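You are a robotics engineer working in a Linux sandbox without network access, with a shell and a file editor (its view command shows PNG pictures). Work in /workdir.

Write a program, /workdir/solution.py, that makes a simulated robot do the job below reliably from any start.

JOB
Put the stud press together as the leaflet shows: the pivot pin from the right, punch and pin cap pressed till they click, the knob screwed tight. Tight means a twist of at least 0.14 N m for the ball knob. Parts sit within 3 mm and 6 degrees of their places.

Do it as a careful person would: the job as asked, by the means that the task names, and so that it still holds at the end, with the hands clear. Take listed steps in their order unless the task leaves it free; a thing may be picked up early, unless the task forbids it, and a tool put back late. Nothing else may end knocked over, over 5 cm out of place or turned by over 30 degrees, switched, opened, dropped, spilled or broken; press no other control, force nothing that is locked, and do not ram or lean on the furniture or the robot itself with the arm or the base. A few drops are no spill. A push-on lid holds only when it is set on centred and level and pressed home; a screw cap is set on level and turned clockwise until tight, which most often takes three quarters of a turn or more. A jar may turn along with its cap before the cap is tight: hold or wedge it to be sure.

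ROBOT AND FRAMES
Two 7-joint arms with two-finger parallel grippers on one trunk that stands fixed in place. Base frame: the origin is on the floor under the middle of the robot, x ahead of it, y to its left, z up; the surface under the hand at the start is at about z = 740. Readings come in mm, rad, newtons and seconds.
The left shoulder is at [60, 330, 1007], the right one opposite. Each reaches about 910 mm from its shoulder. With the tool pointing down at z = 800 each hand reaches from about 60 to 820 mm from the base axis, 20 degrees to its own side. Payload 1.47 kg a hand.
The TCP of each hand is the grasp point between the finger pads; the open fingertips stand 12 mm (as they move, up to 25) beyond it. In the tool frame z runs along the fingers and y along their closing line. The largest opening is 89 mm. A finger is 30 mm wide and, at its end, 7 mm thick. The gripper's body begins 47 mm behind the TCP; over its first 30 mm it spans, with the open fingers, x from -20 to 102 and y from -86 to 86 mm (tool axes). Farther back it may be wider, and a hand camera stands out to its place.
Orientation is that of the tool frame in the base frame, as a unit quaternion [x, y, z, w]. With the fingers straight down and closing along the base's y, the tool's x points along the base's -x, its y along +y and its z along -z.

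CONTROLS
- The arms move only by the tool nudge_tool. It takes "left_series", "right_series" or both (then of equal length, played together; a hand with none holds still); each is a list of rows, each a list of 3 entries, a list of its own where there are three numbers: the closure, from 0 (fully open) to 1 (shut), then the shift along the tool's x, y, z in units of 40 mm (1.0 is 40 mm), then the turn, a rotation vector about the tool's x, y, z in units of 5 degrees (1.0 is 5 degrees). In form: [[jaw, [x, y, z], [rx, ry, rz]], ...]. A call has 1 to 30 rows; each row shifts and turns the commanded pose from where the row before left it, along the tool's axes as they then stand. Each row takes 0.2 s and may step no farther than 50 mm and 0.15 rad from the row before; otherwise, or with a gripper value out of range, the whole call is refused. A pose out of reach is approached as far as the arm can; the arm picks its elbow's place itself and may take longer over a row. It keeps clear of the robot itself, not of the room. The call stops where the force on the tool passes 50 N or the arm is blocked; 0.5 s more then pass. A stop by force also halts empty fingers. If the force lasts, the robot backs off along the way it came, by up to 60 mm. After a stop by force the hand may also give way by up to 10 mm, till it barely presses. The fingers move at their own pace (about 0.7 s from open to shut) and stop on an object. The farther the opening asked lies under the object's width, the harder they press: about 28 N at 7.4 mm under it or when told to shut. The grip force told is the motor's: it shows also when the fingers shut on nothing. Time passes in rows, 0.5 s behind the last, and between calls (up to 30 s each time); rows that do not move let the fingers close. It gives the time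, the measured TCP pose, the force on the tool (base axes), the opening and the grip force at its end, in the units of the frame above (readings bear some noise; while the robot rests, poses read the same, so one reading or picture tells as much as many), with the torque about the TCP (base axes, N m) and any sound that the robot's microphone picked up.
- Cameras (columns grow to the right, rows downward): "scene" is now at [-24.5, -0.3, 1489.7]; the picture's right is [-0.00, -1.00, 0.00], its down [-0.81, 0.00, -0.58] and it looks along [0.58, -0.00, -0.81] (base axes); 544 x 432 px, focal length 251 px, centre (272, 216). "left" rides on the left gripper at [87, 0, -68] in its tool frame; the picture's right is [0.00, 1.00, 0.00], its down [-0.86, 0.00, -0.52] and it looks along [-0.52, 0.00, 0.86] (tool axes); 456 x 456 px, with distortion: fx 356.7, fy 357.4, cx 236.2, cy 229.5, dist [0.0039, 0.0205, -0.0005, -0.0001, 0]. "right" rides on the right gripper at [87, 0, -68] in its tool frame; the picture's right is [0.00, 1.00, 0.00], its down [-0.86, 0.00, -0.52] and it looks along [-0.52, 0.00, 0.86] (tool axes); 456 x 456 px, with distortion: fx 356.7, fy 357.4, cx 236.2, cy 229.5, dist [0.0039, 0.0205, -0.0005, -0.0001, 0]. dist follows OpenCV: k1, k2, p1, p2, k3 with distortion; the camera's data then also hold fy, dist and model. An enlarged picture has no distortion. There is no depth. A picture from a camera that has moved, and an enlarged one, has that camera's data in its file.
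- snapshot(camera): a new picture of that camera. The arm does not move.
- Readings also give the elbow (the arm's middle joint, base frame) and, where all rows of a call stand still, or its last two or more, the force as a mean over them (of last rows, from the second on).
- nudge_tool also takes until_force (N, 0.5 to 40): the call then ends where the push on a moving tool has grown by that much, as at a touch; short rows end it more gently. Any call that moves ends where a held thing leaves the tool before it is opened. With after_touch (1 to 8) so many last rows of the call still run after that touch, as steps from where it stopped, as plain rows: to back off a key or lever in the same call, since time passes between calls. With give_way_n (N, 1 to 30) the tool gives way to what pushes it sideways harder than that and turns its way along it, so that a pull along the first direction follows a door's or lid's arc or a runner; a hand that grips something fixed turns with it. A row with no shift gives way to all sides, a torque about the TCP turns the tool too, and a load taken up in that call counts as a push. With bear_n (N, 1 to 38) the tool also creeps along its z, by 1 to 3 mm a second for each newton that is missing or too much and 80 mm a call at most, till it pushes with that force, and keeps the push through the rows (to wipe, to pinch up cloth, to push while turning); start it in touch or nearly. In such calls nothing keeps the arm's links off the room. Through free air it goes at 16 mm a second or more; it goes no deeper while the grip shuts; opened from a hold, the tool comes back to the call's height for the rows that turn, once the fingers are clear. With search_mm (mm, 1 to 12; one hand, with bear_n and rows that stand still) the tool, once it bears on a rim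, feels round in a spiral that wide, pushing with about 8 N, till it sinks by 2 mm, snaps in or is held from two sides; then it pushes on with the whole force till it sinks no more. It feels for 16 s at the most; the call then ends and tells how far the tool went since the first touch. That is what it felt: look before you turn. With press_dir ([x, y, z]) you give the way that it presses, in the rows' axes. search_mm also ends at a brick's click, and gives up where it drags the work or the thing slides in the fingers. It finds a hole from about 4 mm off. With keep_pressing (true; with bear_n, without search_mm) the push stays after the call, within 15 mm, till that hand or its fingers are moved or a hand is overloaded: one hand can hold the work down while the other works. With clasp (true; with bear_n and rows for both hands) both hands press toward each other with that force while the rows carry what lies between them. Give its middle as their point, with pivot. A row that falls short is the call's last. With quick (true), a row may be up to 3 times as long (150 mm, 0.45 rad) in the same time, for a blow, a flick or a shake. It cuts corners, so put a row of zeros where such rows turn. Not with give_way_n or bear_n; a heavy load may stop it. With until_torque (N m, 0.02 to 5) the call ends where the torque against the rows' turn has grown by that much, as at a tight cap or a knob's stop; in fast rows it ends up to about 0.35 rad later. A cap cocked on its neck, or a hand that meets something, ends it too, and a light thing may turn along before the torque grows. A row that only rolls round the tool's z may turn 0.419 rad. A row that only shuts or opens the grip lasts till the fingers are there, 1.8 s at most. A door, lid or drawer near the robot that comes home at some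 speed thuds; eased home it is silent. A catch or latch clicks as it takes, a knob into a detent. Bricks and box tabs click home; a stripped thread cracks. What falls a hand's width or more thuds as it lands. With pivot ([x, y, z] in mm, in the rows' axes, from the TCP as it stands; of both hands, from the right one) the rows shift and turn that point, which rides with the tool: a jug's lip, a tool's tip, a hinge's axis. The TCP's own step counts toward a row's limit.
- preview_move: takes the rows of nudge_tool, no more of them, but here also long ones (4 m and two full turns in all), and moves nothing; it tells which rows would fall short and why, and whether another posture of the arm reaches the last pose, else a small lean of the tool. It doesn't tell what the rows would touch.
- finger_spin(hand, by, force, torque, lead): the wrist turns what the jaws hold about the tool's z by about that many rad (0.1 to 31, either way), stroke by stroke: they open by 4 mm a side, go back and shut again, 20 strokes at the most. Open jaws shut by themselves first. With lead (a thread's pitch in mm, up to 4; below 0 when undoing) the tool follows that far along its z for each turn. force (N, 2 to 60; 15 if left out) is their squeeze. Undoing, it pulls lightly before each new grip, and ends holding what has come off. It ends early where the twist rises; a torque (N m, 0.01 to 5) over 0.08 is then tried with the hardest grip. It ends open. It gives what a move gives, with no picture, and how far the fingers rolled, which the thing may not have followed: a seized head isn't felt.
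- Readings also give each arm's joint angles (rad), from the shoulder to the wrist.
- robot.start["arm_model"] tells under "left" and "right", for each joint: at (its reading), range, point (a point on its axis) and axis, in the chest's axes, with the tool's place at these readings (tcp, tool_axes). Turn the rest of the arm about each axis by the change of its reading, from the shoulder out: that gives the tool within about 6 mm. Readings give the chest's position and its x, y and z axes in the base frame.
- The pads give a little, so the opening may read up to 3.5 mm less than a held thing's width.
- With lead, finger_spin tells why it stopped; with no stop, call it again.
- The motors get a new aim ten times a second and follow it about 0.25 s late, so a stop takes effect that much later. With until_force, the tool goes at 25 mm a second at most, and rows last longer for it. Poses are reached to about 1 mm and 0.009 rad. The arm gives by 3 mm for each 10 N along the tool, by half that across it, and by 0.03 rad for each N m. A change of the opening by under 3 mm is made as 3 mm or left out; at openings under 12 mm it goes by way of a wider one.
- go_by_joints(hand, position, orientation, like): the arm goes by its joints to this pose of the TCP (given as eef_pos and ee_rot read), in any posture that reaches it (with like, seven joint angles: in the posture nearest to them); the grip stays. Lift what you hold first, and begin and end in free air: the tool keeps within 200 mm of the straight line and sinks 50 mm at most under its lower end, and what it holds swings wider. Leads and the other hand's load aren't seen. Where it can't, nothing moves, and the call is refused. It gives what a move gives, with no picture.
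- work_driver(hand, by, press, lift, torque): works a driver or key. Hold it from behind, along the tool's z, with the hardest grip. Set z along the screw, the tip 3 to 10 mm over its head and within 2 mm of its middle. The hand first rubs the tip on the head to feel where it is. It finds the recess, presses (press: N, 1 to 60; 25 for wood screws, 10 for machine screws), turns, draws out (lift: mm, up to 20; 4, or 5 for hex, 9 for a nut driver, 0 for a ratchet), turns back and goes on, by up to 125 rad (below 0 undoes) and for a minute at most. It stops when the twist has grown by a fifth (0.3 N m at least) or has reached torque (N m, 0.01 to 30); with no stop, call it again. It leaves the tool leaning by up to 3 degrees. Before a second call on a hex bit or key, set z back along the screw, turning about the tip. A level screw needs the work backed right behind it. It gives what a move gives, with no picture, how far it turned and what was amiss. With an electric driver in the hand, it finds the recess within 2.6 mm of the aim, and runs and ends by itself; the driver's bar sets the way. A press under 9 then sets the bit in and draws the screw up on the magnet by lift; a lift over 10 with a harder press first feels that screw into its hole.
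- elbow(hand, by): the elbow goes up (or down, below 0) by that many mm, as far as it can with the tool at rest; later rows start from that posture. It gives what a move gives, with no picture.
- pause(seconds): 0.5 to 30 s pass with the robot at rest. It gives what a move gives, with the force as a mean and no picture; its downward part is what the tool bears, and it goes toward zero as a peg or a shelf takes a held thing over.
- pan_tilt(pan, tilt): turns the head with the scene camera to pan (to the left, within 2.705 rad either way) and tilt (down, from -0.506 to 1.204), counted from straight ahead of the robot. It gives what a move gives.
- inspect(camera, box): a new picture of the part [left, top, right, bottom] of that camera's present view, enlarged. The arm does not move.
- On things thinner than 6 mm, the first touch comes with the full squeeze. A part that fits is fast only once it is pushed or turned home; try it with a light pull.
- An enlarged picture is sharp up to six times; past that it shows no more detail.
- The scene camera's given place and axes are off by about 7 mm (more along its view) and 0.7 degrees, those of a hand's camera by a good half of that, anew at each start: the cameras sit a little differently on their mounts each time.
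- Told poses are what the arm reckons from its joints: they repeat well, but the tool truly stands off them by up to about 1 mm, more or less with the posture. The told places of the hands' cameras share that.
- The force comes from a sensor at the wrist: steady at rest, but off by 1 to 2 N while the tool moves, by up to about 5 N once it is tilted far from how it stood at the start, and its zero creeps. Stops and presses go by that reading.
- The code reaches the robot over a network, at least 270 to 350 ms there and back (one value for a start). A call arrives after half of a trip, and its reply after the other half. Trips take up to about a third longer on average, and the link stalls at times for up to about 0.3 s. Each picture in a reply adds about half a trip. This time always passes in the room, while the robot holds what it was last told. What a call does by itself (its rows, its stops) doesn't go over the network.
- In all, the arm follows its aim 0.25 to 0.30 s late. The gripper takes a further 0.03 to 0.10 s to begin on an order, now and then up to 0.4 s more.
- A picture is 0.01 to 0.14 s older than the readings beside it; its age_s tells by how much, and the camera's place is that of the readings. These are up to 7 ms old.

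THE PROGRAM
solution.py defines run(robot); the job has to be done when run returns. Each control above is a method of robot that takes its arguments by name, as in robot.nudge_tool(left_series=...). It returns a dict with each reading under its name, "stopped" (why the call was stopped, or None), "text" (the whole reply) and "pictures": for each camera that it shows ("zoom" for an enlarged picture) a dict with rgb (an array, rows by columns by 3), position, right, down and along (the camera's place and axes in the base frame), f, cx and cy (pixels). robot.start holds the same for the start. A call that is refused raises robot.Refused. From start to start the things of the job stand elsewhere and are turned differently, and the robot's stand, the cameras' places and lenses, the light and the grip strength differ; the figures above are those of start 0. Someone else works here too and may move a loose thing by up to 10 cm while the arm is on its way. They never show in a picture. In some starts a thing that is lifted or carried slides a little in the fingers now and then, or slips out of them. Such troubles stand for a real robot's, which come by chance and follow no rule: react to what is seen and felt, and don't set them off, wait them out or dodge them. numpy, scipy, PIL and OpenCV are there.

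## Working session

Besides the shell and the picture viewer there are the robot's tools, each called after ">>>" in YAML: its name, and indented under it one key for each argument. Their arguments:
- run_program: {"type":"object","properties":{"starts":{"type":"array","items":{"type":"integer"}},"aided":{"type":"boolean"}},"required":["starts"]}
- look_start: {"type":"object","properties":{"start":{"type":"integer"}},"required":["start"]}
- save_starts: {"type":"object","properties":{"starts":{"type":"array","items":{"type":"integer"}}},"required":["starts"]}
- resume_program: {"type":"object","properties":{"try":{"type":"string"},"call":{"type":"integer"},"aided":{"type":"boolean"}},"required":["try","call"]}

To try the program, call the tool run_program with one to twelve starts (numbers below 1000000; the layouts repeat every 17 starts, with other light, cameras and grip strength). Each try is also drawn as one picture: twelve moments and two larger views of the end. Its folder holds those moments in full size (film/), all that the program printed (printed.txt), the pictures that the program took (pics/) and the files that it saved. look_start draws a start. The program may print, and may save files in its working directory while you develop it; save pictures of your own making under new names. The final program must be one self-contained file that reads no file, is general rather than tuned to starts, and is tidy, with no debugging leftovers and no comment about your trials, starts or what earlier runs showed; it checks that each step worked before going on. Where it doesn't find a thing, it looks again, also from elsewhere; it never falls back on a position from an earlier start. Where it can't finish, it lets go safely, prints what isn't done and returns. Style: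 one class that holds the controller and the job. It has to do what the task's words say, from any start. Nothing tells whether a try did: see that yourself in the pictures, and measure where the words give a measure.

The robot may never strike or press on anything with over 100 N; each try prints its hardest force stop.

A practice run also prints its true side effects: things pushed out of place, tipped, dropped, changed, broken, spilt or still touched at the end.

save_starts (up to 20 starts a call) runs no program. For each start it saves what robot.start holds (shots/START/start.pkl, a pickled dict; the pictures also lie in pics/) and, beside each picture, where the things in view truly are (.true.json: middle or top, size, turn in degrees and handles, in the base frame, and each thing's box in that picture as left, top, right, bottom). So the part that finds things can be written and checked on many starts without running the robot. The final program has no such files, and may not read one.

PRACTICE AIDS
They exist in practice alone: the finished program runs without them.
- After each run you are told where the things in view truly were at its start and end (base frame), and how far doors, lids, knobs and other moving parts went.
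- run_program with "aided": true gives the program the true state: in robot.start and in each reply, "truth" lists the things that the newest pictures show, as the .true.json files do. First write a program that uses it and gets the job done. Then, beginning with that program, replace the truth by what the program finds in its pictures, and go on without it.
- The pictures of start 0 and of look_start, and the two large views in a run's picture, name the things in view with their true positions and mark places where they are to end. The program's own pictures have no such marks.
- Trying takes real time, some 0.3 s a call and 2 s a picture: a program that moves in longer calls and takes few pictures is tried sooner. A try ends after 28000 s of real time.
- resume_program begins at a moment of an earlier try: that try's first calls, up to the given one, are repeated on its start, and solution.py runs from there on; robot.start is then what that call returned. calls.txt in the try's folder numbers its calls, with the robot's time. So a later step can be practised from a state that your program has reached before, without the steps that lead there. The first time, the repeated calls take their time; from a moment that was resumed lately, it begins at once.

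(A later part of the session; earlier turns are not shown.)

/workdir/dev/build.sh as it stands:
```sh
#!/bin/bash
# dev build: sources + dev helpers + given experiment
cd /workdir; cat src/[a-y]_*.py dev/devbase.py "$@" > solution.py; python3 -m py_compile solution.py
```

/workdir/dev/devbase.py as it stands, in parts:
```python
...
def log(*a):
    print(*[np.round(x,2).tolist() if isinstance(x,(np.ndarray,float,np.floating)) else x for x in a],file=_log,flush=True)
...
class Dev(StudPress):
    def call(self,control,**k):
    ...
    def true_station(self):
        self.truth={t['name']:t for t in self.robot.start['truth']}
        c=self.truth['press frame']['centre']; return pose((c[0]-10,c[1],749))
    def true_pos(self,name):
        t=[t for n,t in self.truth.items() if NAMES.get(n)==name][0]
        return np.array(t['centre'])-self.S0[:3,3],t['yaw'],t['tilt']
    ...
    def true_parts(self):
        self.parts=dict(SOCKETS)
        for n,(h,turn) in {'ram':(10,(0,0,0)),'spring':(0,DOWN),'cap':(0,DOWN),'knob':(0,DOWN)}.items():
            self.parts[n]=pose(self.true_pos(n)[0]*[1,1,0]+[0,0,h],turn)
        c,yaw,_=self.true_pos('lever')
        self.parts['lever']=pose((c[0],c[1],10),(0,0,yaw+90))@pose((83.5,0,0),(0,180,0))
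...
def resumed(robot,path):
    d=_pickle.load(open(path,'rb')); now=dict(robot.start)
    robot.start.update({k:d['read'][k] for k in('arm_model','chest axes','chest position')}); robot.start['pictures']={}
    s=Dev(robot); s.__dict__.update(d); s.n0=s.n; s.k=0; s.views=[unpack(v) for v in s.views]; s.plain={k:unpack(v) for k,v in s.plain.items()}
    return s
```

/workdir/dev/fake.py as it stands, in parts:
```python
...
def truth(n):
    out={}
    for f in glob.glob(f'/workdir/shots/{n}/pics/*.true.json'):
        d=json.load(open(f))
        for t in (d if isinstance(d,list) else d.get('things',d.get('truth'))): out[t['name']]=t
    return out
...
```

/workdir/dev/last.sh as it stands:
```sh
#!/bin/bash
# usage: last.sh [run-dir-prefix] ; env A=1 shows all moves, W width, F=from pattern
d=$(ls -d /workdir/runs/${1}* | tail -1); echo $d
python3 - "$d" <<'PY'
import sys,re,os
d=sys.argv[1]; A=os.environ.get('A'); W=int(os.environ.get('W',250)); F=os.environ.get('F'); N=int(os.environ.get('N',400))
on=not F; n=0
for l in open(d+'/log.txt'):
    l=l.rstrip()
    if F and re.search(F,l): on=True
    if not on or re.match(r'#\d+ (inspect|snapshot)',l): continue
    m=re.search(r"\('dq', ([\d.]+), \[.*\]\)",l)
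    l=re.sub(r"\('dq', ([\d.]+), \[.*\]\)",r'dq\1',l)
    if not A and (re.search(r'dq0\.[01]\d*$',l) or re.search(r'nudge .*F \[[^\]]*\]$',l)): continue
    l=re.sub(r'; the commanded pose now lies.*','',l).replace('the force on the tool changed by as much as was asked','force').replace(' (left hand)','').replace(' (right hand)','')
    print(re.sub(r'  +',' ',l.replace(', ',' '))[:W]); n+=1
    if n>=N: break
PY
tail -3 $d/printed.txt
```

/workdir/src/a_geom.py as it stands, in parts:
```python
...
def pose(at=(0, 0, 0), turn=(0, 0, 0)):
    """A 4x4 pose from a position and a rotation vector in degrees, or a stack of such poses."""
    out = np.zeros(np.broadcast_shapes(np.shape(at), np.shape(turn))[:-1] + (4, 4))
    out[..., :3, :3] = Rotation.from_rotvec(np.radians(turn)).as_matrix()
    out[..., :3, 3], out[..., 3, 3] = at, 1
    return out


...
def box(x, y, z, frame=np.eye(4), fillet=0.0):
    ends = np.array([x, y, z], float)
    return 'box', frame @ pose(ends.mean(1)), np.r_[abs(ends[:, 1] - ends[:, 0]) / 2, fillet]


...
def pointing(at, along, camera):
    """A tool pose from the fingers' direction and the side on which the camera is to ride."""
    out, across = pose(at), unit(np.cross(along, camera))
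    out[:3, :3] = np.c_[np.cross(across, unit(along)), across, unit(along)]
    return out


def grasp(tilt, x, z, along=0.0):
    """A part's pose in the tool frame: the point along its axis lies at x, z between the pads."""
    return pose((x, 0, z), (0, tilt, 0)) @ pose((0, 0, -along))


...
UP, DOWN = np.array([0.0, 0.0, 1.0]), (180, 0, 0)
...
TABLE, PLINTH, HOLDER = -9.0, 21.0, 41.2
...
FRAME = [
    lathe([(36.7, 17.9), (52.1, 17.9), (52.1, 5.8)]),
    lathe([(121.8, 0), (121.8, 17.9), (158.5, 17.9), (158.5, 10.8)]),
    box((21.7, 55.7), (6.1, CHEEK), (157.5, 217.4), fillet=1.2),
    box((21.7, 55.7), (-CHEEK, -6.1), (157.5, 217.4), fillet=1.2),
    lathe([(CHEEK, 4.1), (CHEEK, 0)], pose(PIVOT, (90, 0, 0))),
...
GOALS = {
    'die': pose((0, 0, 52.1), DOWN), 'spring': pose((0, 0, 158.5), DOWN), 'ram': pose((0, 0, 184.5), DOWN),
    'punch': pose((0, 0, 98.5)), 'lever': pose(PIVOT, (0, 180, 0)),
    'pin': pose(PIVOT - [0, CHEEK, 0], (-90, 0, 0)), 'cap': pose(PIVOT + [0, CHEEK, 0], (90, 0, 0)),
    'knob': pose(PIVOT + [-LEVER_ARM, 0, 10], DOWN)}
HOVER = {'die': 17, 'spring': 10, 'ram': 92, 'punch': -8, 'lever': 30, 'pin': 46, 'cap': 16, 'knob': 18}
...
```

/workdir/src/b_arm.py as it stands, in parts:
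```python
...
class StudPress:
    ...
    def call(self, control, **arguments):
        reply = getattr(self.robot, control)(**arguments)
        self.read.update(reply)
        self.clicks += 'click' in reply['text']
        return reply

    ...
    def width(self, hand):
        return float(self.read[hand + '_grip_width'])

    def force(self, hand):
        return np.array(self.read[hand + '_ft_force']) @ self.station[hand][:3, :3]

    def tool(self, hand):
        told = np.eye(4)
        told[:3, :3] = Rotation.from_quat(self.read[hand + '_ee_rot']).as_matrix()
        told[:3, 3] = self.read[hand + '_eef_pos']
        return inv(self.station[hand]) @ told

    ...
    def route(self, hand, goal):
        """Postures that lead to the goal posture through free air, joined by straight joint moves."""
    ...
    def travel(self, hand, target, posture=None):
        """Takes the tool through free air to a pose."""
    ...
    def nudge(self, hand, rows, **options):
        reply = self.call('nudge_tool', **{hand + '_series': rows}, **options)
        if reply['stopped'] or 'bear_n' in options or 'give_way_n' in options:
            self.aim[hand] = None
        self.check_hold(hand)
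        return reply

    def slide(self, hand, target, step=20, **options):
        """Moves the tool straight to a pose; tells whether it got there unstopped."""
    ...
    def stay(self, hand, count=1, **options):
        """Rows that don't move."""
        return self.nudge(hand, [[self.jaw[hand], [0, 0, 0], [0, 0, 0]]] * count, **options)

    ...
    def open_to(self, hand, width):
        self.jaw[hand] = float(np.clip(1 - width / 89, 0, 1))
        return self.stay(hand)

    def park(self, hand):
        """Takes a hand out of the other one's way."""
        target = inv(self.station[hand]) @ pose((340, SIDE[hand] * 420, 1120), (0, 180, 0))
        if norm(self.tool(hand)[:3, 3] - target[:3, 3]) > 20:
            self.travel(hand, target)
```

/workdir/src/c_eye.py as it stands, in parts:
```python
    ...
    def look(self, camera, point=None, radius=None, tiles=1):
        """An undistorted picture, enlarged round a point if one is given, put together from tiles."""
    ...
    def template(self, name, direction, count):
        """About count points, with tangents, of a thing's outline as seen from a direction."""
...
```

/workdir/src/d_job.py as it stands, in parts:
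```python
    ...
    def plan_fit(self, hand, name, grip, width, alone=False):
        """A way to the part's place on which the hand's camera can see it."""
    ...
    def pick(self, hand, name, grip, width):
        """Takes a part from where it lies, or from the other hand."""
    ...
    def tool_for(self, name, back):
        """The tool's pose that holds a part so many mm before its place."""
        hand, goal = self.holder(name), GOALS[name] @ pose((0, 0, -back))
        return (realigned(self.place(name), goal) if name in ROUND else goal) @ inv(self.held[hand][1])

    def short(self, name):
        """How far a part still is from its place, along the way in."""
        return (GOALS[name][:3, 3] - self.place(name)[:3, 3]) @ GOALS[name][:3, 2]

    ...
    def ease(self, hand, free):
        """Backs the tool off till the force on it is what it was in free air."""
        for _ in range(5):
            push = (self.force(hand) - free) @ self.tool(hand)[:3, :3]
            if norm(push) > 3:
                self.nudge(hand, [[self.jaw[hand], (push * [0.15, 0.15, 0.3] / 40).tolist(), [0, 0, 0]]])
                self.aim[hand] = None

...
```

>>> resume_program:
  try: "024_start16"
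  call: 278
  aided: true

```text
start 16: the program ran to its end; ended at 566 s after 44 calls; force stops 0; side effects: press ram is still touched; press punch is still touched; picture: runs/026_start16/film.png
truly, at the start (base frame, mm): cup die middle [400.0, -185.0, 791.0], turned -90.0 degrees; return spring middle [333.0, 228.0, 762.0], turned -100.0 degrees; press ram middle [484.0, 196.0, 797.0], turned 158.0 degrees; press lever middle [426.0, -105.0, 765.0], turned -90.0 degrees; pivot pin middle [510.0, -185.0, 777.0], turned 90.0 degrees; stud punch middle [455.0, -185.0, 792.0], turned -90.0 degrees; pin cap middle [396.0, 224.0, 756.0], turned -143.0 degrees; ball knob middle [406.0, 158.0, 768.0], turned -155.0 degrees; press frame middle [430.0, 10.0, 857.0], turned -90.0 degrees; press board middle [425.0, 10.0, 765.0], turned -90.0 degrees; folded teal t-shirt middle [435.0, 386.0, 770.0], turned -89.0 degrees; folded teal t-shirt middle [441.0, 391.0, 750.0], turned -91.0 degrees; yellow t-shirt middle [360.0, -377.0, 766.0], its own corners (two of the hem, then the upper outer ends) [[416.0, -332.0, 760.0], [413.0, -364.0, 745.0], [357.0, -349.0, 745.0], [414.0, -481.0, 745.0]], the middle of its top edge [326.0, -393.0, 748.0], 23% lying open; stud press leaflet middle [697.0, 270.0, 873.0], turned -88.0 degrees
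truly, at the end (base frame, mm): cup die middle [420.0, 10.0, 801.0], turned -30.0 degrees; return spring middle [420.0, 11.0, 920.0], turned -104.0 degrees; press ram middle [420.0, 10.0, 913.0], turned -61.0 degrees; press lever middle [426.0, -105.0, 765.0], turned -90.0 degrees; pivot pin middle [510.0, -185.0, 777.0], turned 90.0 degrees; stud punch middle [419.0, 10.0, 854.0], turned 123.0 degrees; ball knob middle [406.0, 158.0, 768.0], turned -155.0 degrees; press frame middle [430.0, 10.0, 857.0], turned -90.0 degrees; press board middle [425.0, 10.0, 765.0], turned -90.0 degrees; folded teal t-shirt middle [435.0, 386.0, 770.0], turned -89.0 degrees; stud press leaflet middle [697.0, 270.0, 873.0], turned -88.0 degrees; folded teal t-shirt middle [441.0, 391.0, 750.0], turned -91.0 degrees; yellow t-shirt middle [360.0, -377.0, 766.0], its own corners (two of the hem, then the upper outer ends) [[416.0, -332.0, 760.0], [413.0, -364.0, 745.0], [357.0, -349.0, 745.0], [414.0, -481.0, 745.0]], the middle of its top edge [326.0, -393.0, 748.0], 23% lying open; shirt tray middle [470.0, -385.0, 760.0], turned -90.0 degrees; red t-shirt middle [585.0, -378.0, 767.0], its own corners (two of the hem, then the upper outer ends) [[674.0, -358.0, 746.0], [604.0, -299.0, 759.0], [530.0, -290.0, 755.0], [620.0, -479.0, 745.0]], the middle of its top edge [478.0, -345.0, 758.0], 24% lying open
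```

```bash
cd /workdir; W=400 dev/last.sh 026
```

```text
/workdir/runs/026_start16
start L [-17.14 -1.06 87.94] [0.3 0.8 -1.6] R [0.53 -0.58 224.21] [0.0 0.4 -2.0] [-3.0 0.0 100.0] [0.0 0.0 161.0] 0
{'name': 'press frame' 'centre': [430.0 10.0 857.0] 'size': [110.0 230.0 217.0] 'yaw': -90.0 'tilt': 0 'foot_top_z': [749.0 966.0]}
aligned L [-14.84 -0.57 92.95] [0.5 0.5 -1.6] R [0.01 -0.76 232.31] [0.2 0.5 -2.0] [-1.0 0.0 105.0] [0.0 0.0 169.0] 0
#283 t524 nudge r [0.2 -0.8 219.2] w 28.0 F [0.9 0.6 -1.4] {'until_force': 4}
down L [-14.84 -0.67 92.45] [0.8 0.7 -2.5] R [0.24 -0.79 219.21] [0.9 0.6 -1.4] [-1.0 0.0 105.0] [0.0 0.0 156.0] 0
0 L [-14.74 -0.57 92.35] [0.81 0.5 -4.2] R [-0.06 -0.79 218.91] [2.4 1.1 1.6] [0.0 0.0 105.0] [0.0 0.0 155.0] 0
1 L [-14.84 -0.67 91.45] [0.61 0.4 -7.7] R [0.04 -0.59 218.01] [0.89 0.31 3.8] [-1.0 0.0 104.0] [0.0 0.0 155.0] 0
2 L [-14.74 -0.67 91.35] [0.81 0.59 -8.7] R [-0.16 -0.49 217.91] [1.49 0.01 6.0] [0.0 0.0 104.0] [0.0 0.0 155.0] 0
3 L [-14.84 -0.57 90.85] [0.72 0.79 -11.6] R [0.34 -0.19 217.51] [-0.01 -0.48 8.0] [0.0 0.0 103.0] [0.0 0.0 154.0] 0
4 L [-14.84 -0.57 90.65] [0.72 0.99 -12.7] R [0.24 -0.09 217.31] [0.38 -1.18 10.0] [0.0 0.0 103.0] [0.0 0.0 154.0] 0
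5 L [-15.04 -0.67 90.35] [0.42 0.59 -14.5] R [0.24 0.01 216.81] [0.08 -1.58 11.7] [-1.0 0.0 103.0] [0.0 0.0 153.0] 0
6 L [-15.14 -0.67 90.05] [-0.08 0.09 -16.3] R [0.44 0.21 216.51] [-0.63 -2.27 13.7] [-1.0 0.0 102.0] [0.0 1.0 153.0] 0
7 L [-15.14 -0.67 89.85] [-0.18 -0.01 -18.1] R [0.84 0.0 216.21] [-0.73 -1.37 15.2] [-1.0 0.0 102.0] [0.0 1.0 153.0] 0
8 L [-15.24 -1.07 89.45] [-0.27 -0.71 -20.5] R [0.75 0.1 215.51] [-0.13 -1.87 17.7] [-1.0 0.0 102.0] [0.0 1.0 152.0] 0
9 L [-15.24 -1.07 89.45] [-0.67 -0.51 -21.1] R [1.25 0.2 214.41] [-0.24 -2.06 18.7] [-1.0 0.0 102.0] [0.0 1.0 152.0] 0
10 L [-15.14 -0.97 89.65] [-0.37 0.09 -20.5] R [1.55 0.29 211.41] [-0.33 -2.67 16.1] [-1.0 0.0 102.0] [0.0 1.0 152.0] 0
11 L [-15.14 -0.87 89.65] [-0.17 0.39 -19.7] R [1.55 0.29 211.01] [0.07 -1.47 15.9] [-1.0 0.0 102.0] [0.0 1.0 153.0] 0
eased L [-14.84 -0.77 92.85] [0.41 1.2 -2.9] R [0.05 -0.2 214.21] [0.2 0.7 -1.3] [0.0 0.0 105.0] [0.0 1.0 156.0] 0
0 L [-14.94 -0.77 92.85] [0.2 0.5 -1.5] R [0.34 -0.09 216.81] [-0.3 0.3 -2.0] [-1.0 0.0 105.0] [0.0 1.0 158.0] 0
1 L [-14.94 -0.77 92.85] [0.4 0.6 -1.6] R [0.14 -0.09 218.31] [-0.1 0.1 -2.2] [-1.0 0.0 105.0] [0.0 0.0 160.0] 0
2 L [-14.94 -0.77 92.85] [0.0 0.6 -1.2] R [0.24 -0.19 220.71] [-0.2 0.4 -2.2] [-1.0 0.0 105.0] [0.0 0.0 162.0] 0
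3 L [-14.94 -0.77 92.85] [0.1 0.6 -1.6] R [0.03 -0.28 222.21] [-0.1 0.5 -2.2] [-1.0 0.0 105.0] [0.0 0.0 164.0] 0
```

```bash
cd /workdir && cat > dev/e10.py <<'E'
def run(robot):
    s=resumed(robot,'/workdir/runs/024_start16/s_ram.pkl'); s.n=278
    s.read.update(robot.start); s.jaw={'left':1.0,'right':1.0}; s.aim={}
    def rep(t,look=False):
        if look: s.call('snapshot',camera='left')
        log(t,'L',s.tool('left')[:3,3],s.force('left'),s.read['left_gripper_force'],s.width('left'),'R',s.tool('right')[:3,3],s.force('right'),(s.true_pos('punch')[0],s.true_pos('ram')[0]) if look else '',s.clicks)
    s.slide('right',pose(UP*8)@s.tool('right'))
    s.slide('left',pose((2.3,0,8))@s.tool('left'))
    s.slide('right',pose(UP*-12)@s.tool('right'),3,until_force=4); rep('down',True)
    s.look('left',(0,0,108),15)
    s.open_to('right',40); s.slide('right',pose(UP*14)@s.tool('right')); s.open_to('right',0)
    s.slide('right',pose(UP*-15)@s.tool('right'),3,until_force=4); rep('touch',True)
    for k in range(14):
        s.nudge('right',[[1.0,[0,0,1.5/40],[0,0,0]]]+[[1.0,[0,0,0],[0,0,0]]]*3); rep(k)
        if s.clicks or s.force('right')[2]>37: break
    rep('end',True)
    s.ease('right',np.array([0,0,0.])); rep('eased',True)
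    s.look('left',(0,0,108),15)
    s.slide('right',pose(UP*14)@s.tool('right'))
    s.open_to('left',26); rep('open',True)
E
dev/build.sh dev/e10.py
```

```text
(no output)
```

>>> resume_program:
  try: "024_start16"
  call: 278
  aided: true

```text
start 16: the program ran to its end; ended at 565 s after 35 calls; force stops 0; side effects: none; picture: runs/027_start16/film.png
truly, at the start (base frame, mm): cup die middle [400.0, -185.0, 791.0], turned -90.0 degrees; return spring middle [333.0, 228.0, 762.0], turned -100.0 degrees; press ram middle [484.0, 196.0, 797.0], turned 158.0 degrees; press lever middle [426.0, -105.0, 765.0], turned -90.0 degrees; pivot pin middle [510.0, -185.0, 777.0], turned 90.0 degrees; stud punch middle [455.0, -185.0, 792.0], turned -90.0 degrees; pin cap middle [396.0, 224.0, 756.0], turned -143.0 degrees; ball knob middle [406.0, 158.0, 768.0], turned -155.0 degrees; press frame middle [430.0, 10.0, 857.0], turned -90.0 degrees; press board middle [425.0, 10.0, 765.0], turned -90.0 degrees; folded teal t-shirt middle [435.0, 386.0, 770.0], turned -89.0 degrees; folded teal t-shirt middle [441.0, 391.0, 750.0], turned -91.0 degrees; yellow t-shirt middle [360.0, -377.0, 766.0], its own corners (two of the hem, then the upper outer ends) [[416.0, -332.0, 760.0], [413.0, -364.0, 745.0], [357.0, -349.0, 745.0], [414.0, -481.0, 745.0]], the middle of its top edge [326.0, -393.0, 748.0], 23% lying open; stud press leaflet middle [697.0, 270.0, 873.0], turned -88.0 degrees
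truly, at the end (base frame, mm): cup die middle [420.0, 11.0, 801.0], turned -30.0 degrees; return spring middle [421.0, 11.0, 920.0], turned -104.0 degrees; press ram middle [421.0, 11.0, 895.0], turned -64.0 degrees; press lever middle [427.0, -105.0, 765.0], turned -90.0 degrees; pivot pin middle [510.0, -185.0, 777.0], turned 90.0 degrees; stud punch middle [419.0, 6.0, 825.0], turned 128.0 degrees; pin cap middle [396.0, 224.0, 756.0], turned -143.0 degrees; ball knob middle [406.0, 158.0, 768.0], turned -155.0 degrees; press frame middle [431.0, 11.0, 857.0], turned -90.0 degrees; press board middle [425.0, 10.0, 765.0], turned -90.0 degrees; stud press leaflet middle [697.0, 270.0, 873.0], turned -88.0 degrees; folded teal t-shirt middle [435.0, 386.0, 770.0], turned -89.0 degrees; folded teal t-shirt middle [441.0, 391.0, 750.0], turned -91.0 degrees; yellow t-shirt middle [360.0, -377.0, 766.0], its own corners (two of the hem, then the upper outer ends) [[416.0, -332.0, 760.0], [413.0, -364.0, 745.0], [357.0, -349.0, 745.0], [414.0, -481.0, 745.0]], the middle of its top edge [326.0, -393.0, 748.0], 23% lying open; shirt tray middle [470.0, -385.0, 760.0], turned -90.0 degrees; red t-shirt middle [585.0, -378.0, 767.0], its own corners (two of the hem, then the upper outer ends) [[674.0, -358.0, 746.0], [604.0, -299.0, 759.0], [530.0, -290.0, 755.0], [620.0, -479.0, 745.0]], the middle of its top edge [478.0, -345.0, 758.0], 24% lying open
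```

```bash
cd /workdir; W=400 dev/last.sh 027
```

```text
/workdir/runs/027_start16
#281 t523 nudge r [-0.2 -1.0 221.8] w 28.0 F [0.6 0.8 -1.2] {'until_force': 4} stopped in row 5: force
down L [-14.65 -0.87 94.95] [0.1 0.3 -1.9] 24.7 17.2 R [-0.17 -0.98 221.81] [0.6 0.8 -1.2] (array([ 0. 0. 107.]) array([ 0. 0. 158.])) 0
#287 t530 nudge r [-0.8 -0.6 229.6] w 0.0 F [-0.0 0.5 0.5] {'until_force': 4} stopped in row 5: force
touch L [-14.94 -0.77 93.05] [0.11 0.6 -3.6] 25.4 17.2 R [-0.78 -0.57 229.61] [-0.0 0.5 0.5] (array([ -1. 0. 105.]) array([ 0. 0. 156.])) 0
0 L [-15.14 -0.67 92.75] [0.21 0.3 -5.8] 24.3 17.2 R [-0.68 -0.37 228.91] [-0.4 0.31 2.4] 0
1 L [-15.24 -0.87 92.55] [0.21 0.3 -7.6] 25.0 17.2 R [-0.68 -0.37 228.51] [-0.71 -0.09 4.4] 0
2 L [-15.24 -0.87 92.35] [0.41 -0.21 -9.0] 24.7 17.2 R [-0.48 -0.37 228.51] [-1.31 -0.59 6.4] 0
3 L [-15.24 -0.87 92.05] [0.52 -0.11 -11.1] 25.2 17.2 R [-0.48 -0.27 228.11] [-2.02 -1.18 8.5] 0
4 L [-15.34 -0.87 91.65] [0.82 -0.31 -13.4] 24.8 17.2 R [-0.48 -0.37 227.51] [-2.72 -0.87 11.4] 0
5 L [-15.34 -0.87 91.45] [0.82 -0.11 -14.7] 25.0 17.2 R [-0.38 -0.17 227.31] [-3.43 -1.37 13.7] 0
6 L [-15.34 -0.87 91.25] [0.82 -0.41 -16.0] 25.6 17.2 R [-0.37 -0.07 227.11] [-4.03 -1.86 15.6] 0
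7 L [-15.24 -0.97 90.65] [1.12 -0.71 -18.9] 24.9 17.2 R [-0.37 -0.07 226.31] [-2.83 -1.56 16.3] 0
8 L [-15.14 -0.97 90.55] [1.03 -0.41 -20.1] 24.5 17.2 R [-0.37 0.13 226.21] [-3.64 -2.26 19.1] 0
9 L [-15.14 -0.87 90.35] [1.23 0.19 -20.5] 24.7 17.2 R [-0.37 0.22 226.01] [-4.14 -2.95 21.0] 0
10 L [-15.24 -0.77 89.85] [1.73 0.49 -22.0] 24.7 17.2 R [-0.17 0.42 225.71] [-5.45 -4.24 24.5] 0
11 L [-15.14 -0.67 89.55] [1.83 0.59 -22.7] 24.2 17.2 R [-0.07 0.52 225.41] [-5.95 -4.84 26.4] 0
12 L [-14.94 -0.57 89.45] [2.23 0.58 -23.4] 25.0 17.2 R [-0.27 0.52 224.81] [-6.76 -5.53 28.4] 0
13 L [-15.14 -0.37 88.85] [2.34 0.48 -24.8] 24.9 17.2 R [-0.17 0.52 224.31] [-6.96 -4.73 29.6] 0
end L [-15.14 -0.37 88.85] [2.34 0.48 -24.8] 24.9 17.2 R [-0.17 0.52 224.31] [-6.96 -4.73 29.6] (array([ 0. 1. 101.]) array([ 1. 1. 152.])) 0
eased L [-13.95 -0.97 94.95] [1.02 3.49 -8.7] 24.8 17.2 R [-1.38 -0.36 231.01] [-0.31 0.11 3.8] (array([ 0. 0. 108.]) array([ 1. 1. 158.])) 0
open L [-13.35 -1.27 97.05] [0.2 0.4 -1.3] 0.1 26.0 R [-2.41 -1.44 243.41] [-0.3 0.7 0.1] (array([-1. -4. 76.]) array([ 1. 1. 146.])) 0
```

```bash
cd /workdir
cat > dev/e11.py <<'E'
def run(robot):
    s=Dev(robot); s.S0=s.true_station(); s.station=dict.fromkeys(s.station,s.S0); s.true_parts()
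    s.leaflet=[box((200, 500), (-200, 500), (TABLE, 270))]
    s.measure=lambda *a,**k: np.ones(1)
    for h in s.hands: s.park(h)
    h='right'
    def rep(t,look=False):
        if look: s.call('snapshot',camera='scene')
        log(t,s.tool(h)[:3,3],s.force(h),s.read[h+'_gripper_force'],s.width(h),(s.true_pos('punch')[0],s.true_pos('ram')[0],s.truth['press frame']['centre'],s.truth['press frame']['yaw'],s.truth['press frame']['tilt']) if look else '',s.clicks)
    s.pick(h,'punch',grasp(0,0,28),17.6); s.slide(h,pose(UP*55)@s.tool(h))
    top=s.parts['ram'][:3,3]+UP*86
    GOALS['punch']=pose(top,DOWN); HOVER['punch']=16
    plan=s.plan_fit(h,'punch',s.held[h][1],17.6)
    s.travel(h,plan.path[0],plan.posture); s.slide(h,plan.path[1])
    s.slide(h,s.tool_for('punch',-1),3,until_force=3); rep('in',True)
    if s.short('punch')>3:
        s.stay(h,2,bear_n=6,search_mm=3); rep('searched',True)
    for k in range(16):
        s.nudge(h,[[1.0,[0,0,0.8/40],[0,0,0]]]+[[1.0,[0,0,0],[0,0,0]]]*3); rep(k)
        if s.clicks or s.force(h)[2]>33: break
    rep('end',True)
    s.ease(h,np.zeros(3)); s.open_to(h,30); s.held={}
    s.slide(h,pose(UP*20)@s.tool(h)); s.open_to(h,0)
    if not s.clicks:
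        s.slide(h,pose(UP*-15)@s.tool(h),3,until_force=4)
        for k in range(20):
            s.nudge(h,[[1.0,[0,0,1/40],[0,0,0]]]+[[1.0,[0,0,0],[0,0,0]]]*3); rep(k)
            if s.clicks or s.force(h)[2]>42: break
        rep('end',True)
    s.slide(h,pose(UP*60)@s.tool(h))
    s.parts['punch']=GOALS['punch']
    t=pointing((38,-14.6-24-6,205),(0,1,0),UP); s.travel(h,t@pose((0,0,-40))); s.slide(h,t); rep('side',True)
    s.slide(h,t@pose((0,0,10)),2,until_force=2)
    for k in range(7):
        s.nudge(h,[[1.0,[0,0,0.8/40],[0,0,0]]]+[[1.0,[0,0,0],[0,0,0]]]*3); rep(k,k%3==0)
    s.slide(h,t); rep('off',True)
E
dev/build.sh dev/e11.py
```

```text
(no output)
```

>>> run_program:
  starts: [10]
  aided: true

```text
start 10: the program ran to its end; ended at 124 s after 80 calls; force stops 0; side effects: none; picture: runs/028_start10/film.png
truly, at the start (base frame, mm): cup die middle [450.0, -185.0, 791.0], turned -90.0 degrees; return spring middle [502.0, 187.0, 762.0], turned 178.0 degrees; press ram middle [385.0, 115.0, 797.0], turned 103.0 degrees; press lever middle [476.0, -105.0, 765.0], turned -90.0 degrees; pivot pin middle [560.0, -185.0, 777.0], turned 90.0 degrees; stud punch middle [505.0, -185.0, 792.0], turned -90.0 degrees; pin cap middle [458.0, 190.0, 756.0], turned -12.0 degrees; ball knob middle [468.0, 122.0, 768.0], turned 131.0 degrees; press frame middle [480.0, 10.0, 857.0], turned -90.0 degrees; press board middle [475.0, 10.0, 765.0], turned -90.0 degrees; folded teal t-shirt middle [485.0, 386.0, 770.0], turned -89.0 degrees; yellow t-shirt middle [410.0, -377.0, 766.0], its own corners (two of the hem, then the upper outer ends) [[466.0, -332.0, 760.0], [463.0, -364.0, 745.0], [407.0, -349.0, 745.0], [464.0, -481.0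, 745.0]], the middle of its top edge [376.0, -393.0, 748.0], 23% lying open; folded teal t-shirt middle [491.0, 391.0, 750.0], turned -91.0 degrees
truly, at the end (base frame, mm): cup die middle [450.0, -184.0, 791.0], turned -90.0 degrees; return spring middle [502.0, 188.0, 762.0], turned 178.0 degrees; press ram middle [386.0, 117.0, 797.0], turned 104.0 degrees; press lever middle [477.0, -104.0, 765.0], turned -90.0 degrees; stud punch middle [386.0, 117.0, 847.0], turned -45.0 degrees; pin cap middle [458.0, 191.0, 756.0], turned -12.0 degrees; ball knob middle [468.0, 123.0, 768.0], turned 131.0 degrees; press frame middle [480.0, 11.0, 857.0], turned -90.0 degrees; press board middle [475.0, 11.0, 765.0], turned -90.0 degrees; folded teal t-shirt middle [485.0, 386.0, 770.0], turned -89.0 degrees; folded teal t-shirt middle [491.0, 391.0, 750.0], turned -91.0 degrees; shirt tray middle [520.0, -385.0, 760.0], turned -90.0 degrees; red t-shirt middle [635.0, -378.0, 767.0], its own corners (two of the hem, then the upper outer ends) [[724.0, -358.0, 746.0], [654.0, -299.0, 759.0], [580.0, -290.0, 755.0], [670.0, -479.0, 745.0]], the middle of its top edge [528.0, -345.0, 758.0], 24% lying open; stud press leaflet middle [776.0, 308.0, 873.0], turned -87.0 degrees
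```

```bash
cd /workdir; W=300 dev/last.sh 028
```

```text
/workdir/runs/028_start10
#6 t12 nudge r [35.3 -195.0 69.4] w 38.0 F [0.2 -0.1 0.2] {'until_force': 7}
#9 t17 go_by r [35.7 -194.1 364.4] w 17.6 F [0.4 0.1 -0.8] dq0.23
#12 t22 nudge r [-85.0 105.3 124.5] w 17.6 F [0.1 0.1 0.4] {'until_force': 3} stopped in row 6: force
in [-85.0 105.3 124.5] [0.1 0.1 0.4] 27.7 17.6 (array([-85. 105. 99.]) array([-85. 105. 48.]) [480.0 10.0 857.0] -90.0 0) 0
0 [-84.9 105.5 124.4] [0.4 0.0 2.3] 27.7 17.6 0
1 [-84.9 105.4 124.4] [0.2 0.2 2.7] 28.0 17.6 0
2 [-84.8 105.6 124.4] [0.1 -0.4 4.2] 27.8 17.6 0
3 [-84.6 105.5 124.4] [-0.4 0.1 5.1] 27.9 17.6 0
4 [-84.7 105.6 124.3] [-0.2 -0.5 6.7] 28.0 17.6 0
5 [-84.7 105.6 124.3] [-0.2 -0.6 6.6] 28.2 17.6 0
6 [-84.2 105.7 124.1] [-0.9 -0.8 8.4] 27.3 17.6 0
7 [-84.3 105.7 124.1] [-0.8 -1.1 9.7] 28.1 17.6 0
8 [-84.2 106.0 124.1] [-0.8 -1.3 11.1] 27.2 17.6 0
9 [-84.3 106.4 124.2] [-1.2 -1.6 12.7] 27.6 17.6 0
10 [-84.3 106.4 124.2] [-1.1 -1.4 12.6] 27.8 17.6 0
11 [-83.7 106.8 124.2] [-1.4 -1.2 14.0] 27.4 17.6 0
12 [-84.0 106.8 124.1] [-1.0 -1.5 15.2] 27.3 17.6 0
13 [-83.2 106.9 123.2] [-1.2 -1.4 15.0] 28.0 17.6 0
14 [-83.3 106.8 121.6] [-0.9 -1.4 15.0] 28.0 17.6 0
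15 [-83.4 106.9 121.5] [-0.9 -1.3 14.9] 28.5 17.6 0
end [-83.4 106.9 121.5] [-0.9 -1.3 14.9] 28.5 17.6 (array([-84. 106. 98.]) array([-84. 106. 48.]) [480.0 10.0 857.0] -90.0 0) 0
#31 t52 nudge r [-84.2 106.0 120.0] w 17.6 F [0.6 0.4 6.7] heard: snap
#38 t61 nudge r [-84.3 105.7 134.0] w 0.0 F [0.4 0.3 0.5] {'until_force': 4} stopped in row 5: force
0 [-84.4 105.6 133.9] [0.3 -0.2 2.7] 21.7 0.0 0
1 [-84.2 105.8 133.8] [-0.2 -0.5 4.1] 22.3 0.0 0
2 [-84.5 105.9 133.8] [0.3 -0.7 5.7] 21.9 0.0 0
3 [-84.2 106.0 133.8] [-0.1 -1.0 6.9] 22.6 0.0 0
4 [-84.3 105.8 133.7] [0.0 -0.8 8.2] 21.8 0.0 0
5 [-83.9 106.4 133.6] [-0.6 -1.1 9.7] 22.5 0.0 0
6 [-83.7 106.7 133.7] [-0.3 -1.3 11.0] 22.0 0.0 0
7 [-83.3 107.4 134.0] [-0.4 -1.3 12.3] 22.3 0.0 0
8 [-83.5 107.1 133.9] [-0.3 -1.6 13.5] 22.3 0.0 0
9 [-83.3 107.4 133.9] [-0.5 -1.8 15.0] 21.7 0.0 0
10 [-83.1 107.7 133.9] [-0.5 -1.7 16.3] 21.8 0.0 0
11 [-82.6 108.4 133.9] [-0.7 -1.8 17.5] 21.7 0.0 0
12 [-82.7 108.3 133.9] [-0.8 -2.0 18.5] 22.1 0.0 0
13 [-82.1 108.8 133.8] [-0.9 -1.7 19.9] 21.6 0.0 0
14 [-81.8 109.3 133.9] [-0.8 -1.9 21.0] 21.8 0.0 0
15 [-82.3 108.8 133.8] [-0.9 -2.0 22.5] 21.9 0.0 0
16 [-81.6 110.1 134.0] [-0.7 -2.2 23.7] 22.2 0.0 0
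17 [-81.6 110.3 134.0] [-0.8 -2.4 24.7] 22.3 0.0 0
18 [-81.2 110.6 133.9] [-0.8 -2.5 26.1] 22.2 0.0 0
19 [-80.8 110.4 133.9] [-0.8 -2.2 27.6] 22.3 0.0 0
end [-80.8 110.4 133.9] [-0.8 -2.2 27.6] 22.3 0.0 (array([-81. 110. 98.]) array([-82. 108. 48.]) [480.0 10.0 857.0] -90.0 0) 0
side [38.2 -44.7 205.8] [0.4 -0.1 0.2] 21.0 0.0 (array([-84. 107. 98.]) array([-84. 107. 48.]) [480.0 10.0 857.0] -90.0 0) 0
#68 t109 nudge r [38.3 -38.7 205.0] w 0.0 F [0.6 -0.8 -0.1] {'until_force': 2} stopped in row 6: force
0 [38.4 -38.7 205.1] [1.0 -2.6 -0.1] 21.9 0.0 (array([-84. 107. 98.]) array([-84. 107. 48.]) [480.0 10.0 857.0] -90.0 0) 0
1 [38.4 -38.6 205.1] [0.7 -4.2 0.3] 22.1 0.0 0
2 [38.4 -38.5 205.1] [0.5 -4.3 0.3] 22.1 0.0 0
3 [38.4 -38.4 205.1] [0.2 -5.9 0.3] 21.9 0.0 (array([-84. 107. 98.]) array([-84. 107. 48.]) [480.0 11.0 857.0] -90.0 0) 0
4 [38.4 -37.7 205.3] [-0.3 -6.8 0.6] 21.7 0.0 0
5 [38.4 -37.3 205.4] [-0.2 -6.8 0.9] 22.0 0.0 0
6 [38.6 -36.8 205.2] [-0.1 -6.8 0.7] 22.2 0.0 (array([-84. 107. 98.]) array([-84. 107. 48.]) [480.0 12.0 858.0] -90.0 0) 0
off [36.8 -40.4 205.4] [1.0 -0.1 0.2] 21.2 0.0 (array([-84. 107. 98.]) array([-84. 107. 48.]) [480.0 11.0 857.0] -90.0 0) 0
```

```bash
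cd /workdir
sed -i "s/self.clicks += 'click' in reply\['text'\]/self.clicks += 'snap' in reply['text'] or 'click' in reply['text']/" src/b_arm.py
cat > dev/e12.py <<'E'
def run(robot):
    s=resumed(robot,'/workdir/runs/021_start10/s_ram.pkl'); s.n=12; s.station=dict.fromkeys(s.station,s.S0)
    s.read.update(robot.start); s.jaw={'left':0.0,'right':1.0}; s.aim={}; h='right'; s.held={}
    def rep(t): log(t,s.read['time'],s.tool(h)[:3,3],s.force(h),s.clicks)
    s.open_to(h,30)
    s.slide(h,pose(UP*16)@s.tool(h)); s.open_to(h,0)
    s.slide(h,pose(UP*-15)@s.tool(h),3,until_force=3); rep('touch')
    for k in range(22):
        s.nudge(h,[[1.0,[0,0,0.8/40],[0,0,0]]]+[[1.0,[0,0,0],[0,0,0]]]*3); rep(k)
        if s.force(h)[2]>7: s.call('pause',seconds=6); rep('  p')
        if s.clicks: break
E
dev/build.sh dev/e12.py
```

```text
(no output)
```

>>> resume_program:
  try: "028_start10"
  call: 12

```text
start 10: the program ran to its end; ended at 98 s after 24 calls; force stops 0; side effects: press punch is still touched; picture: runs/029_start10/film.png
truly, at the start (base frame, mm): cup die middle [450.0, -185.0, 791.0], turned -90.0 degrees; return spring middle [502.0, 187.0, 762.0], turned 178.0 degrees; press ram middle [385.0, 115.0, 797.0], turned 103.0 degrees; press lever middle [476.0, -105.0, 765.0], turned -90.0 degrees; pivot pin middle [560.0, -185.0, 777.0], turned 90.0 degrees; stud punch middle [505.0, -185.0, 792.0], turned -90.0 degrees; pin cap middle [458.0, 190.0, 756.0], turned -12.0 degrees; ball knob middle [468.0, 122.0, 768.0], turned 131.0 degrees; press frame middle [480.0, 10.0, 857.0], turned -90.0 degrees; press board middle [475.0, 10.0, 765.0], turned -90.0 degrees; folded teal t-shirt middle [485.0, 386.0, 770.0], turned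 -89.0 degrees; yellow t-shirt middle [410.0, -377.0, 766.0], its own corners (two of the hem, then the upper outer ends) [[466.0, -332.0, 760.0], [463.0, -364.0, 745.0], [407.0, -349.0, 745.0], [464.0, -481.0, 745.0]], the middle of its top edge [376.0, -393.0, 748.0], 23% lying open; folded teal t-shirt middle [491.0, 391.0, 750.0], turned -91.0 degrees
truly, at the end (base frame, mm): cup die middle [450.0, -185.0, 791.0], turned -90.0 degrees; return spring middle [502.0, 187.0, 762.0], turned 178.0 degrees; press ram middle [386.0, 116.0, 797.0], turned 103.0 degrees; press lever middle [477.0, -105.0, 765.0], turned -90.0 degrees; stud punch middle [386.0, 117.0, 847.0], turned -45.0 degrees; pin cap middle [458.0, 190.0, 756.0], turned -12.0 degrees; ball knob middle [468.0, 122.0, 768.0], turned 131.0 degrees; press frame middle [480.0, 10.0, 857.0], turned -90.0 degrees; press board middle [475.0, 10.0, 765.0], turned -90.0 degrees; folded teal t-shirt middle [485.0, 386.0, 770.0], turned -89.0 degrees; folded teal t-shirt middle [491.0, 391.0, 750.0], turned -91.0 degrees; stud press leaflet middle [776.0, 308.0, 873.0], turned -87.0 degrees
```

```bash
cd /workdir; W=300 dev/last.sh 029 | grep -v pause
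```

```text
/workdir/runs/029_start10
#16 t28 nudge r [-85.2 105.0 135.1] w 0.0 F [0.6 0.1 1.0] {'until_force': 3} stopped in row 5: force
touch 28.0 [-85.2 105.0 135.1] [0.6 0.1 1.0] 0
0 29.7 [-85.2 105.1 135.0] [0.3 0.0 2.5] 0
1 31.4 [-85.1 105.3 135.0] [0.0 -0.4 4.0] 0
2 33.1 [-85.1 105.4 135.0] [0.1 -0.2 3.8] 0
3 34.8 [-84.6 105.6 134.8] [-0.3 -0.5 5.4] 0
4 36.5 [-84.8 105.3 134.7] [0.1 -0.3 6.3] 0
5 38.2 [-84.8 105.3 134.7] [0.1 -0.1 6.5] 0
6 39.9 [-84.5 105.6 134.7] [0.0 -0.4 8.2] 0
 p 46.7 [-84.5 105.6 134.7] [-0.4 -0.7 8.4] 0
7 48.4 [-84.4 105.8 134.6] [0.0 -0.9 9.6] 0
 p 55.2 [-84.4 105.8 134.6] [-0.1 -0.8 9.6] 0
8 56.9 [-84.1 106.7 134.6] [-0.3 -1.0 10.7] 0
 p 63.7 [-84.1 106.7 134.6] [-0.3 -0.8 10.6] 0
9 65.4 [-84.1 106.7 134.6] [-0.5 -0.9 10.6] 0
 p 72.3 [-84.0 106.7 134.6] [-0.1 -0.9 10.8] 0
10 74.0 [-83.7 106.7 134.5] [-0.6 -0.7 11.8] 0
 p 80.8 [-83.6 106.7 134.5] [-0.6 -0.9 11.7] 0
11 82.5 [-83.8 106.8 134.4] [-0.4 -1.0 12.8] 0
 p 89.3 [-83.7 106.9 134.4] [-0.1 -0.6 13.2] 0
#35 t91 nudge r [-83.8 106.9 133.6] w 0.0 F [-0.3 -1.1 13.7] heard: snap
12 91.0 [-83.8 106.9 133.6] [-0.3 -1.1 13.7] 1
 p 97.8 [-83.8 106.9 133.6] [-0.3 -1.0 13.3] 1
```

```bash
cd /workdir
cat > dev/e12.py <<'E'
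def run(robot):
    s=resumed(robot,'/workdir/runs/021_start10/s_ram.pkl'); s.n=12; s.station=dict.fromkeys(s.station,s.S0)
    s.read.update(robot.start); s.jaw={'left':0.0,'right':1.0}; s.aim={}; h='right'; s.held={}
    def rep(t): log(t,s.read['time'],s.tool(h)[:3,3],s.force(h),s.read[h+'_gripper_force'],s.clicks)
    home=s.tool(h)
    for under in (4.0,4.8,5.6,6.4):
        for lift,depth in ((0,16),(5,16)):
            s.open_to(h,26); s.slide(h,pose(UP*1)@home); s.open_to(h,17.6-under); s.stay(h,2); rep('grip')
            if lift: s.slide(h,pose(UP*(1+lift))@home)
            s.nudge(h,[[s.jaw[h],[0,0,(lift+depth)/40],[0,0,0]]]); rep(f'push {under} {lift} {depth}')
            s.nudge(h,[[s.jaw[h],[0,0,-(depth-4)/40],[0,0,0]]]); s.aim[h]=s.station[h]@pose(UP*-3)@home
            if s.clicks: return
E
dev/build.sh dev/e12.py
```

```text
(no output)
```

>>> resume_program:
  try: "028_start10"
  call: 12

```text
start 10: the program ran to its end; ended at 63 s after 32 calls; force stops 0; side effects: press ram is still touched; press punch is still touched; picture: runs/030_start10/film.png
truly, at the start (base frame, mm): cup die middle [450.0, -185.0, 791.0], turned -90.0 degrees; return spring middle [502.0, 187.0, 762.0], turned 178.0 degrees; press ram middle [385.0, 115.0, 797.0], turned 103.0 degrees; press lever middle [476.0, -105.0, 765.0], turned -90.0 degrees; pivot pin middle [560.0, -185.0, 777.0], turned 90.0 degrees; stud punch middle [505.0, -185.0, 792.0], turned -90.0 degrees; pin cap middle [458.0, 190.0, 756.0], turned -12.0 degrees; ball knob middle [468.0, 122.0, 768.0], turned 131.0 degrees; press frame middle [480.0, 10.0, 857.0], turned -90.0 degrees; press board middle [475.0, 10.0, 765.0], turned -90.0 degrees; folded teal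 t-shirt middle [485.0, 386.0, 770.0], turned -89.0 degrees; yellow t-shirt middle [410.0, -377.0, 766.0], its own corners (two of the hem, then the upper outer ends) [[466.0, -332.0, 760.0], [463.0, -364.0, 745.0], [407.0, -349.0, 745.0], [464.0, -481.0, 745.0]], the middle of its top edge [376.0, -393.0, 748.0], 23% lying open; folded teal t-shirt middle [491.0, 391.0, 750.0], turned -91.0 degrees
truly, at the end (base frame, mm): cup die middle [450.0, -185.0, 791.0], turned -90.0 degrees; return spring middle [502.0, 187.0, 762.0], turned 178.0 degrees; press ram middle [384.0, 115.0, 800.0], turned 105.0 degrees; press lever middle [477.0, -105.0, 765.0], turned -90.0 degrees; stud punch middle [384.0, 115.0, 850.0], turned -34.0 degrees; pin cap middle [458.0, 190.0, 756.0], turned -12.0 degrees; ball knob middle [468.0, 122.0, 768.0], turned 131.0 degrees; press frame middle [480.0, 10.0, 857.0], turned -90.0 degrees; press board middle [475.0, 10.0, 765.0], turned -90.0 degrees; folded teal t-shirt middle [485.0, 386.0, 770.0], turned -89.0 degrees; folded teal t-shirt middle [491.0, 391.0, 750.0], turned -91.0 degrees; stud press leaflet middle [776.0, 308.0, 873.0], turned -87.0 degrees
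```

```bash
cd /workdir; W=300 dev/last.sh 030 | grep -v pause
```

```text
/workdir/runs/030_start10
grip 27.3 [-85.0 105.2 125.4] [0.1 0.3 -0.2] 11.4 0
push 4.0 0 16 28.5 [-82.9 107.3 118.7] [-0.3 -1.0 12.6] 12.7 0
grip 34.6 [-85.3 105.1 125.0] [0.1 0.2 0.0] 11.3 0
push 4.0 5 16 37.3 [-83.3 107.6 119.1] [-0.6 -1.5 14.5] 11.5 0
grip 43.6 [-85.0 104.8 125.4] [0.6 0.4 0.0] 13.9 0
push 4.8 0 16 45.2 [-82.9 107.2 119.0] [-0.9 -2.2 14.4] 13.7 0
grip 51.3 [-85.1 104.8 125.4] [0.1 0.3 0.2] 13.6 0
push 4.8 5 16 53.5 [-83.4 107.0 119.2] [-1.0 -1.4 14.0] 13.9 0
grip 59.5 [-84.9 105.3 125.4] [0.2 -0.1 0.1] 16.4 0
#43 t61 nudge r [-83.1 107.0 119.0] w 17.2 F [-1.1 -2.6 14.8] heard: snap
push 5.6 0 16 60.6 [-83.1 107.0 119.0] [-1.1 -2.6 14.8] 16.6 1
```

```bash
cd /workdir
A=1 W=220 dev/last.sh 024 >/dev/null; grep -n "^#8[5-9]\|^#9[0-9]\|^#10[0-9]\|^#12[1-9]\|^#13[0-3]\|^#14[0-6]" runs/024_start16/log.txt | grep -v inspect | cut -c1-210 | sed 's/F \[[^]]*\]//; s/, / /g'
```

```text
2:#85 t171 go_by l [-63.5 -43.8 90.7] w 35.6   ('dq' 0.02 [1.5 0.8 -0.2 1.5 -0.6 1.7 2.4]) 
3:#86 t172 go_by l [-77.0 -16.0 80.5] w 35.6   ('dq' 0.0 [1.5 0.8 -0.2 1.7 -0.7 1.7 2.1]) 
4:#87 go_by_joints REFUSED it found no way there; nothing moved
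5:#88 t174 go_by l [-149.3 -10.4 90.7] w 35.6   ('dq' 0.01 [1.5 0.6 -0.1 1.8 -0.6 1.7 2.2]) 
6:#89 go_by_joints REFUSED it found no way there; nothing moved
7:#90 go_by_joints REFUSED it found no way there; nothing moved
9:#91 t176 nudge l [-149.1 -10.4 90.3] w 47.6    
10:#92 t177 nudge l [-149.1 -10.4 90.4] w 47.6  {'until_force': 12}  left hand out of reach approached as far as the arm can: row 1 (row 1: the arm would meet the other arm; short by 15.0 m
11:#93 t178 nudge r [124.7 -82.6 124.1] w 88.8    
12:#94 t181 nudge r [154.7 -99.8 153.3] w 88.8  {'until_force': 12}  
13:#95 go_by_joints REFUSED it found no way there; nothing moved
14:#96 go_by_joints REFUSED it found no way there; nothing moved
15:#97 go_by_joints REFUSED it found no way there; nothing moved
17:#98 t185 nudge l [-149.1 -10.4 90.3] w 59.6    
18:#99 t186 nudge l [-149.1 -10.4 90.3] w 59.6  {'until_force': 12}  
19:#100 t187 nudge r [154.6 -99.7 153.4] w 88.8    
20:#101 t188 nudge r [154.6 -99.7 153.4] w 88.8  {'until_force': 12}  right hand out of reach approached as far as the arm can: row 1 (row 1: the arm would meet the other arm; short by 14.
21:#102 t192 go_by l [-87.6 72.2 370.6] w 59.6   ('dq' 0.04 [0.4 0.0 0.4 1.6 -0.1 2.0 2.4]) 
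22:#103 t194 go_by l [-178.6 62.5 507.6] w 59.6   ('dq' 0.0 [-0.7 -0.6 0.9 1.3 0.4 2.3 2.7]) 
23:#104 t196 go_by l [-78.2 409.8 370.5] w 59.6   ('dq' 0.0 [-1.1 -0.7 0.5 2.1 0.3 1.7 2.5]) 
24:#105 t198 nudge r [155.2 -99.9 153.7] w 46.0    
25:#106 t200 go_by r [88.1 -109.2 343.9] w 46.0   ('dq' 0.06 [-0.3 0.8 0.9 0.9 0.2 2.1 1.3]) 
26:#107 go_by_joints REFUSED it found no way there; nothing moved
27:#108 t202 go_by r [-118.7 30.0 370.0] w 46.0   ('dq' 0.01 [-0.2 0.7 1.1 1.5 0.7 2.0 0.9]) 
28:#109 go_by_joints REFUSED it found no way there; nothing moved
41:#121 t222 nudge r [-0.2 0.1 220.8] w 25.2    
42:#122 t226 go_by l [-158.4 342.3 260.8] w 59.6   ('dq' 0.01 [-0.3 -0.3 0.3 2.3 -0.1 1.9 2.6]) 
43:#123 t228 go_by l [-189.8 338.3 239.5] w 59.6   ('dq' 0.15 [0.4 0.1 0.2 2.4 -0.5 2.1 2.8]) 
44:#124 go_by_joints REFUSED it found no way there; nothing moved
45:#125 go_by_joints REFUSED it found no way there; nothing moved
46:#126 t230 go_by l [-201.6 364.2 258.5] w 59.6   ('dq' 0.05 [0.4 0.1 0.2 2.5 -0.6 2.2 2.7]) 
47:#127 t231 go_by l [-203.2 380.5 280.0] w 59.6   ('dq' 0.02 [0.4 0.2 0.3 2.6 -0.7 2.3 2.6]) 
48:#128 t233 go_by l [-184.1 384.0 317.5] w 59.6   ('dq' 0.04 [0.3 0.3 0.5 2.9 -0.9 2.5 2.3]) 
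49:#129 t236 go_by l [-98.6 19.3 130.2] w 59.6   ('dq' 0.01 [1.3 0.7 0.2 1.9 -1.0 2.0 2.6]) 
50:#130 t237 go_by l [-81.9 -46.8 192.6] w 59.6   ('dq' 0.02 [1.3 0.5 0.2 2.0 -1.3 1.9 2.6]) 
62:#140 t251 nudge r [-0.5 0.9 190.1] w 37.2    
63:#141 t253 nudge r [-0.2 -0.5 240.7] w 37.2    
69:#145 t259 nudge l [-81.6 -47.5 192.5] w 71.6    
70:#146 t261 nudge l [-105.9 -61.7 192.7] w 71.6  {'until_force': 12}  left hand out of reach approached as far as the arm can: row 3 (row 3: the arm would meet the other arm; short by 15.0
```

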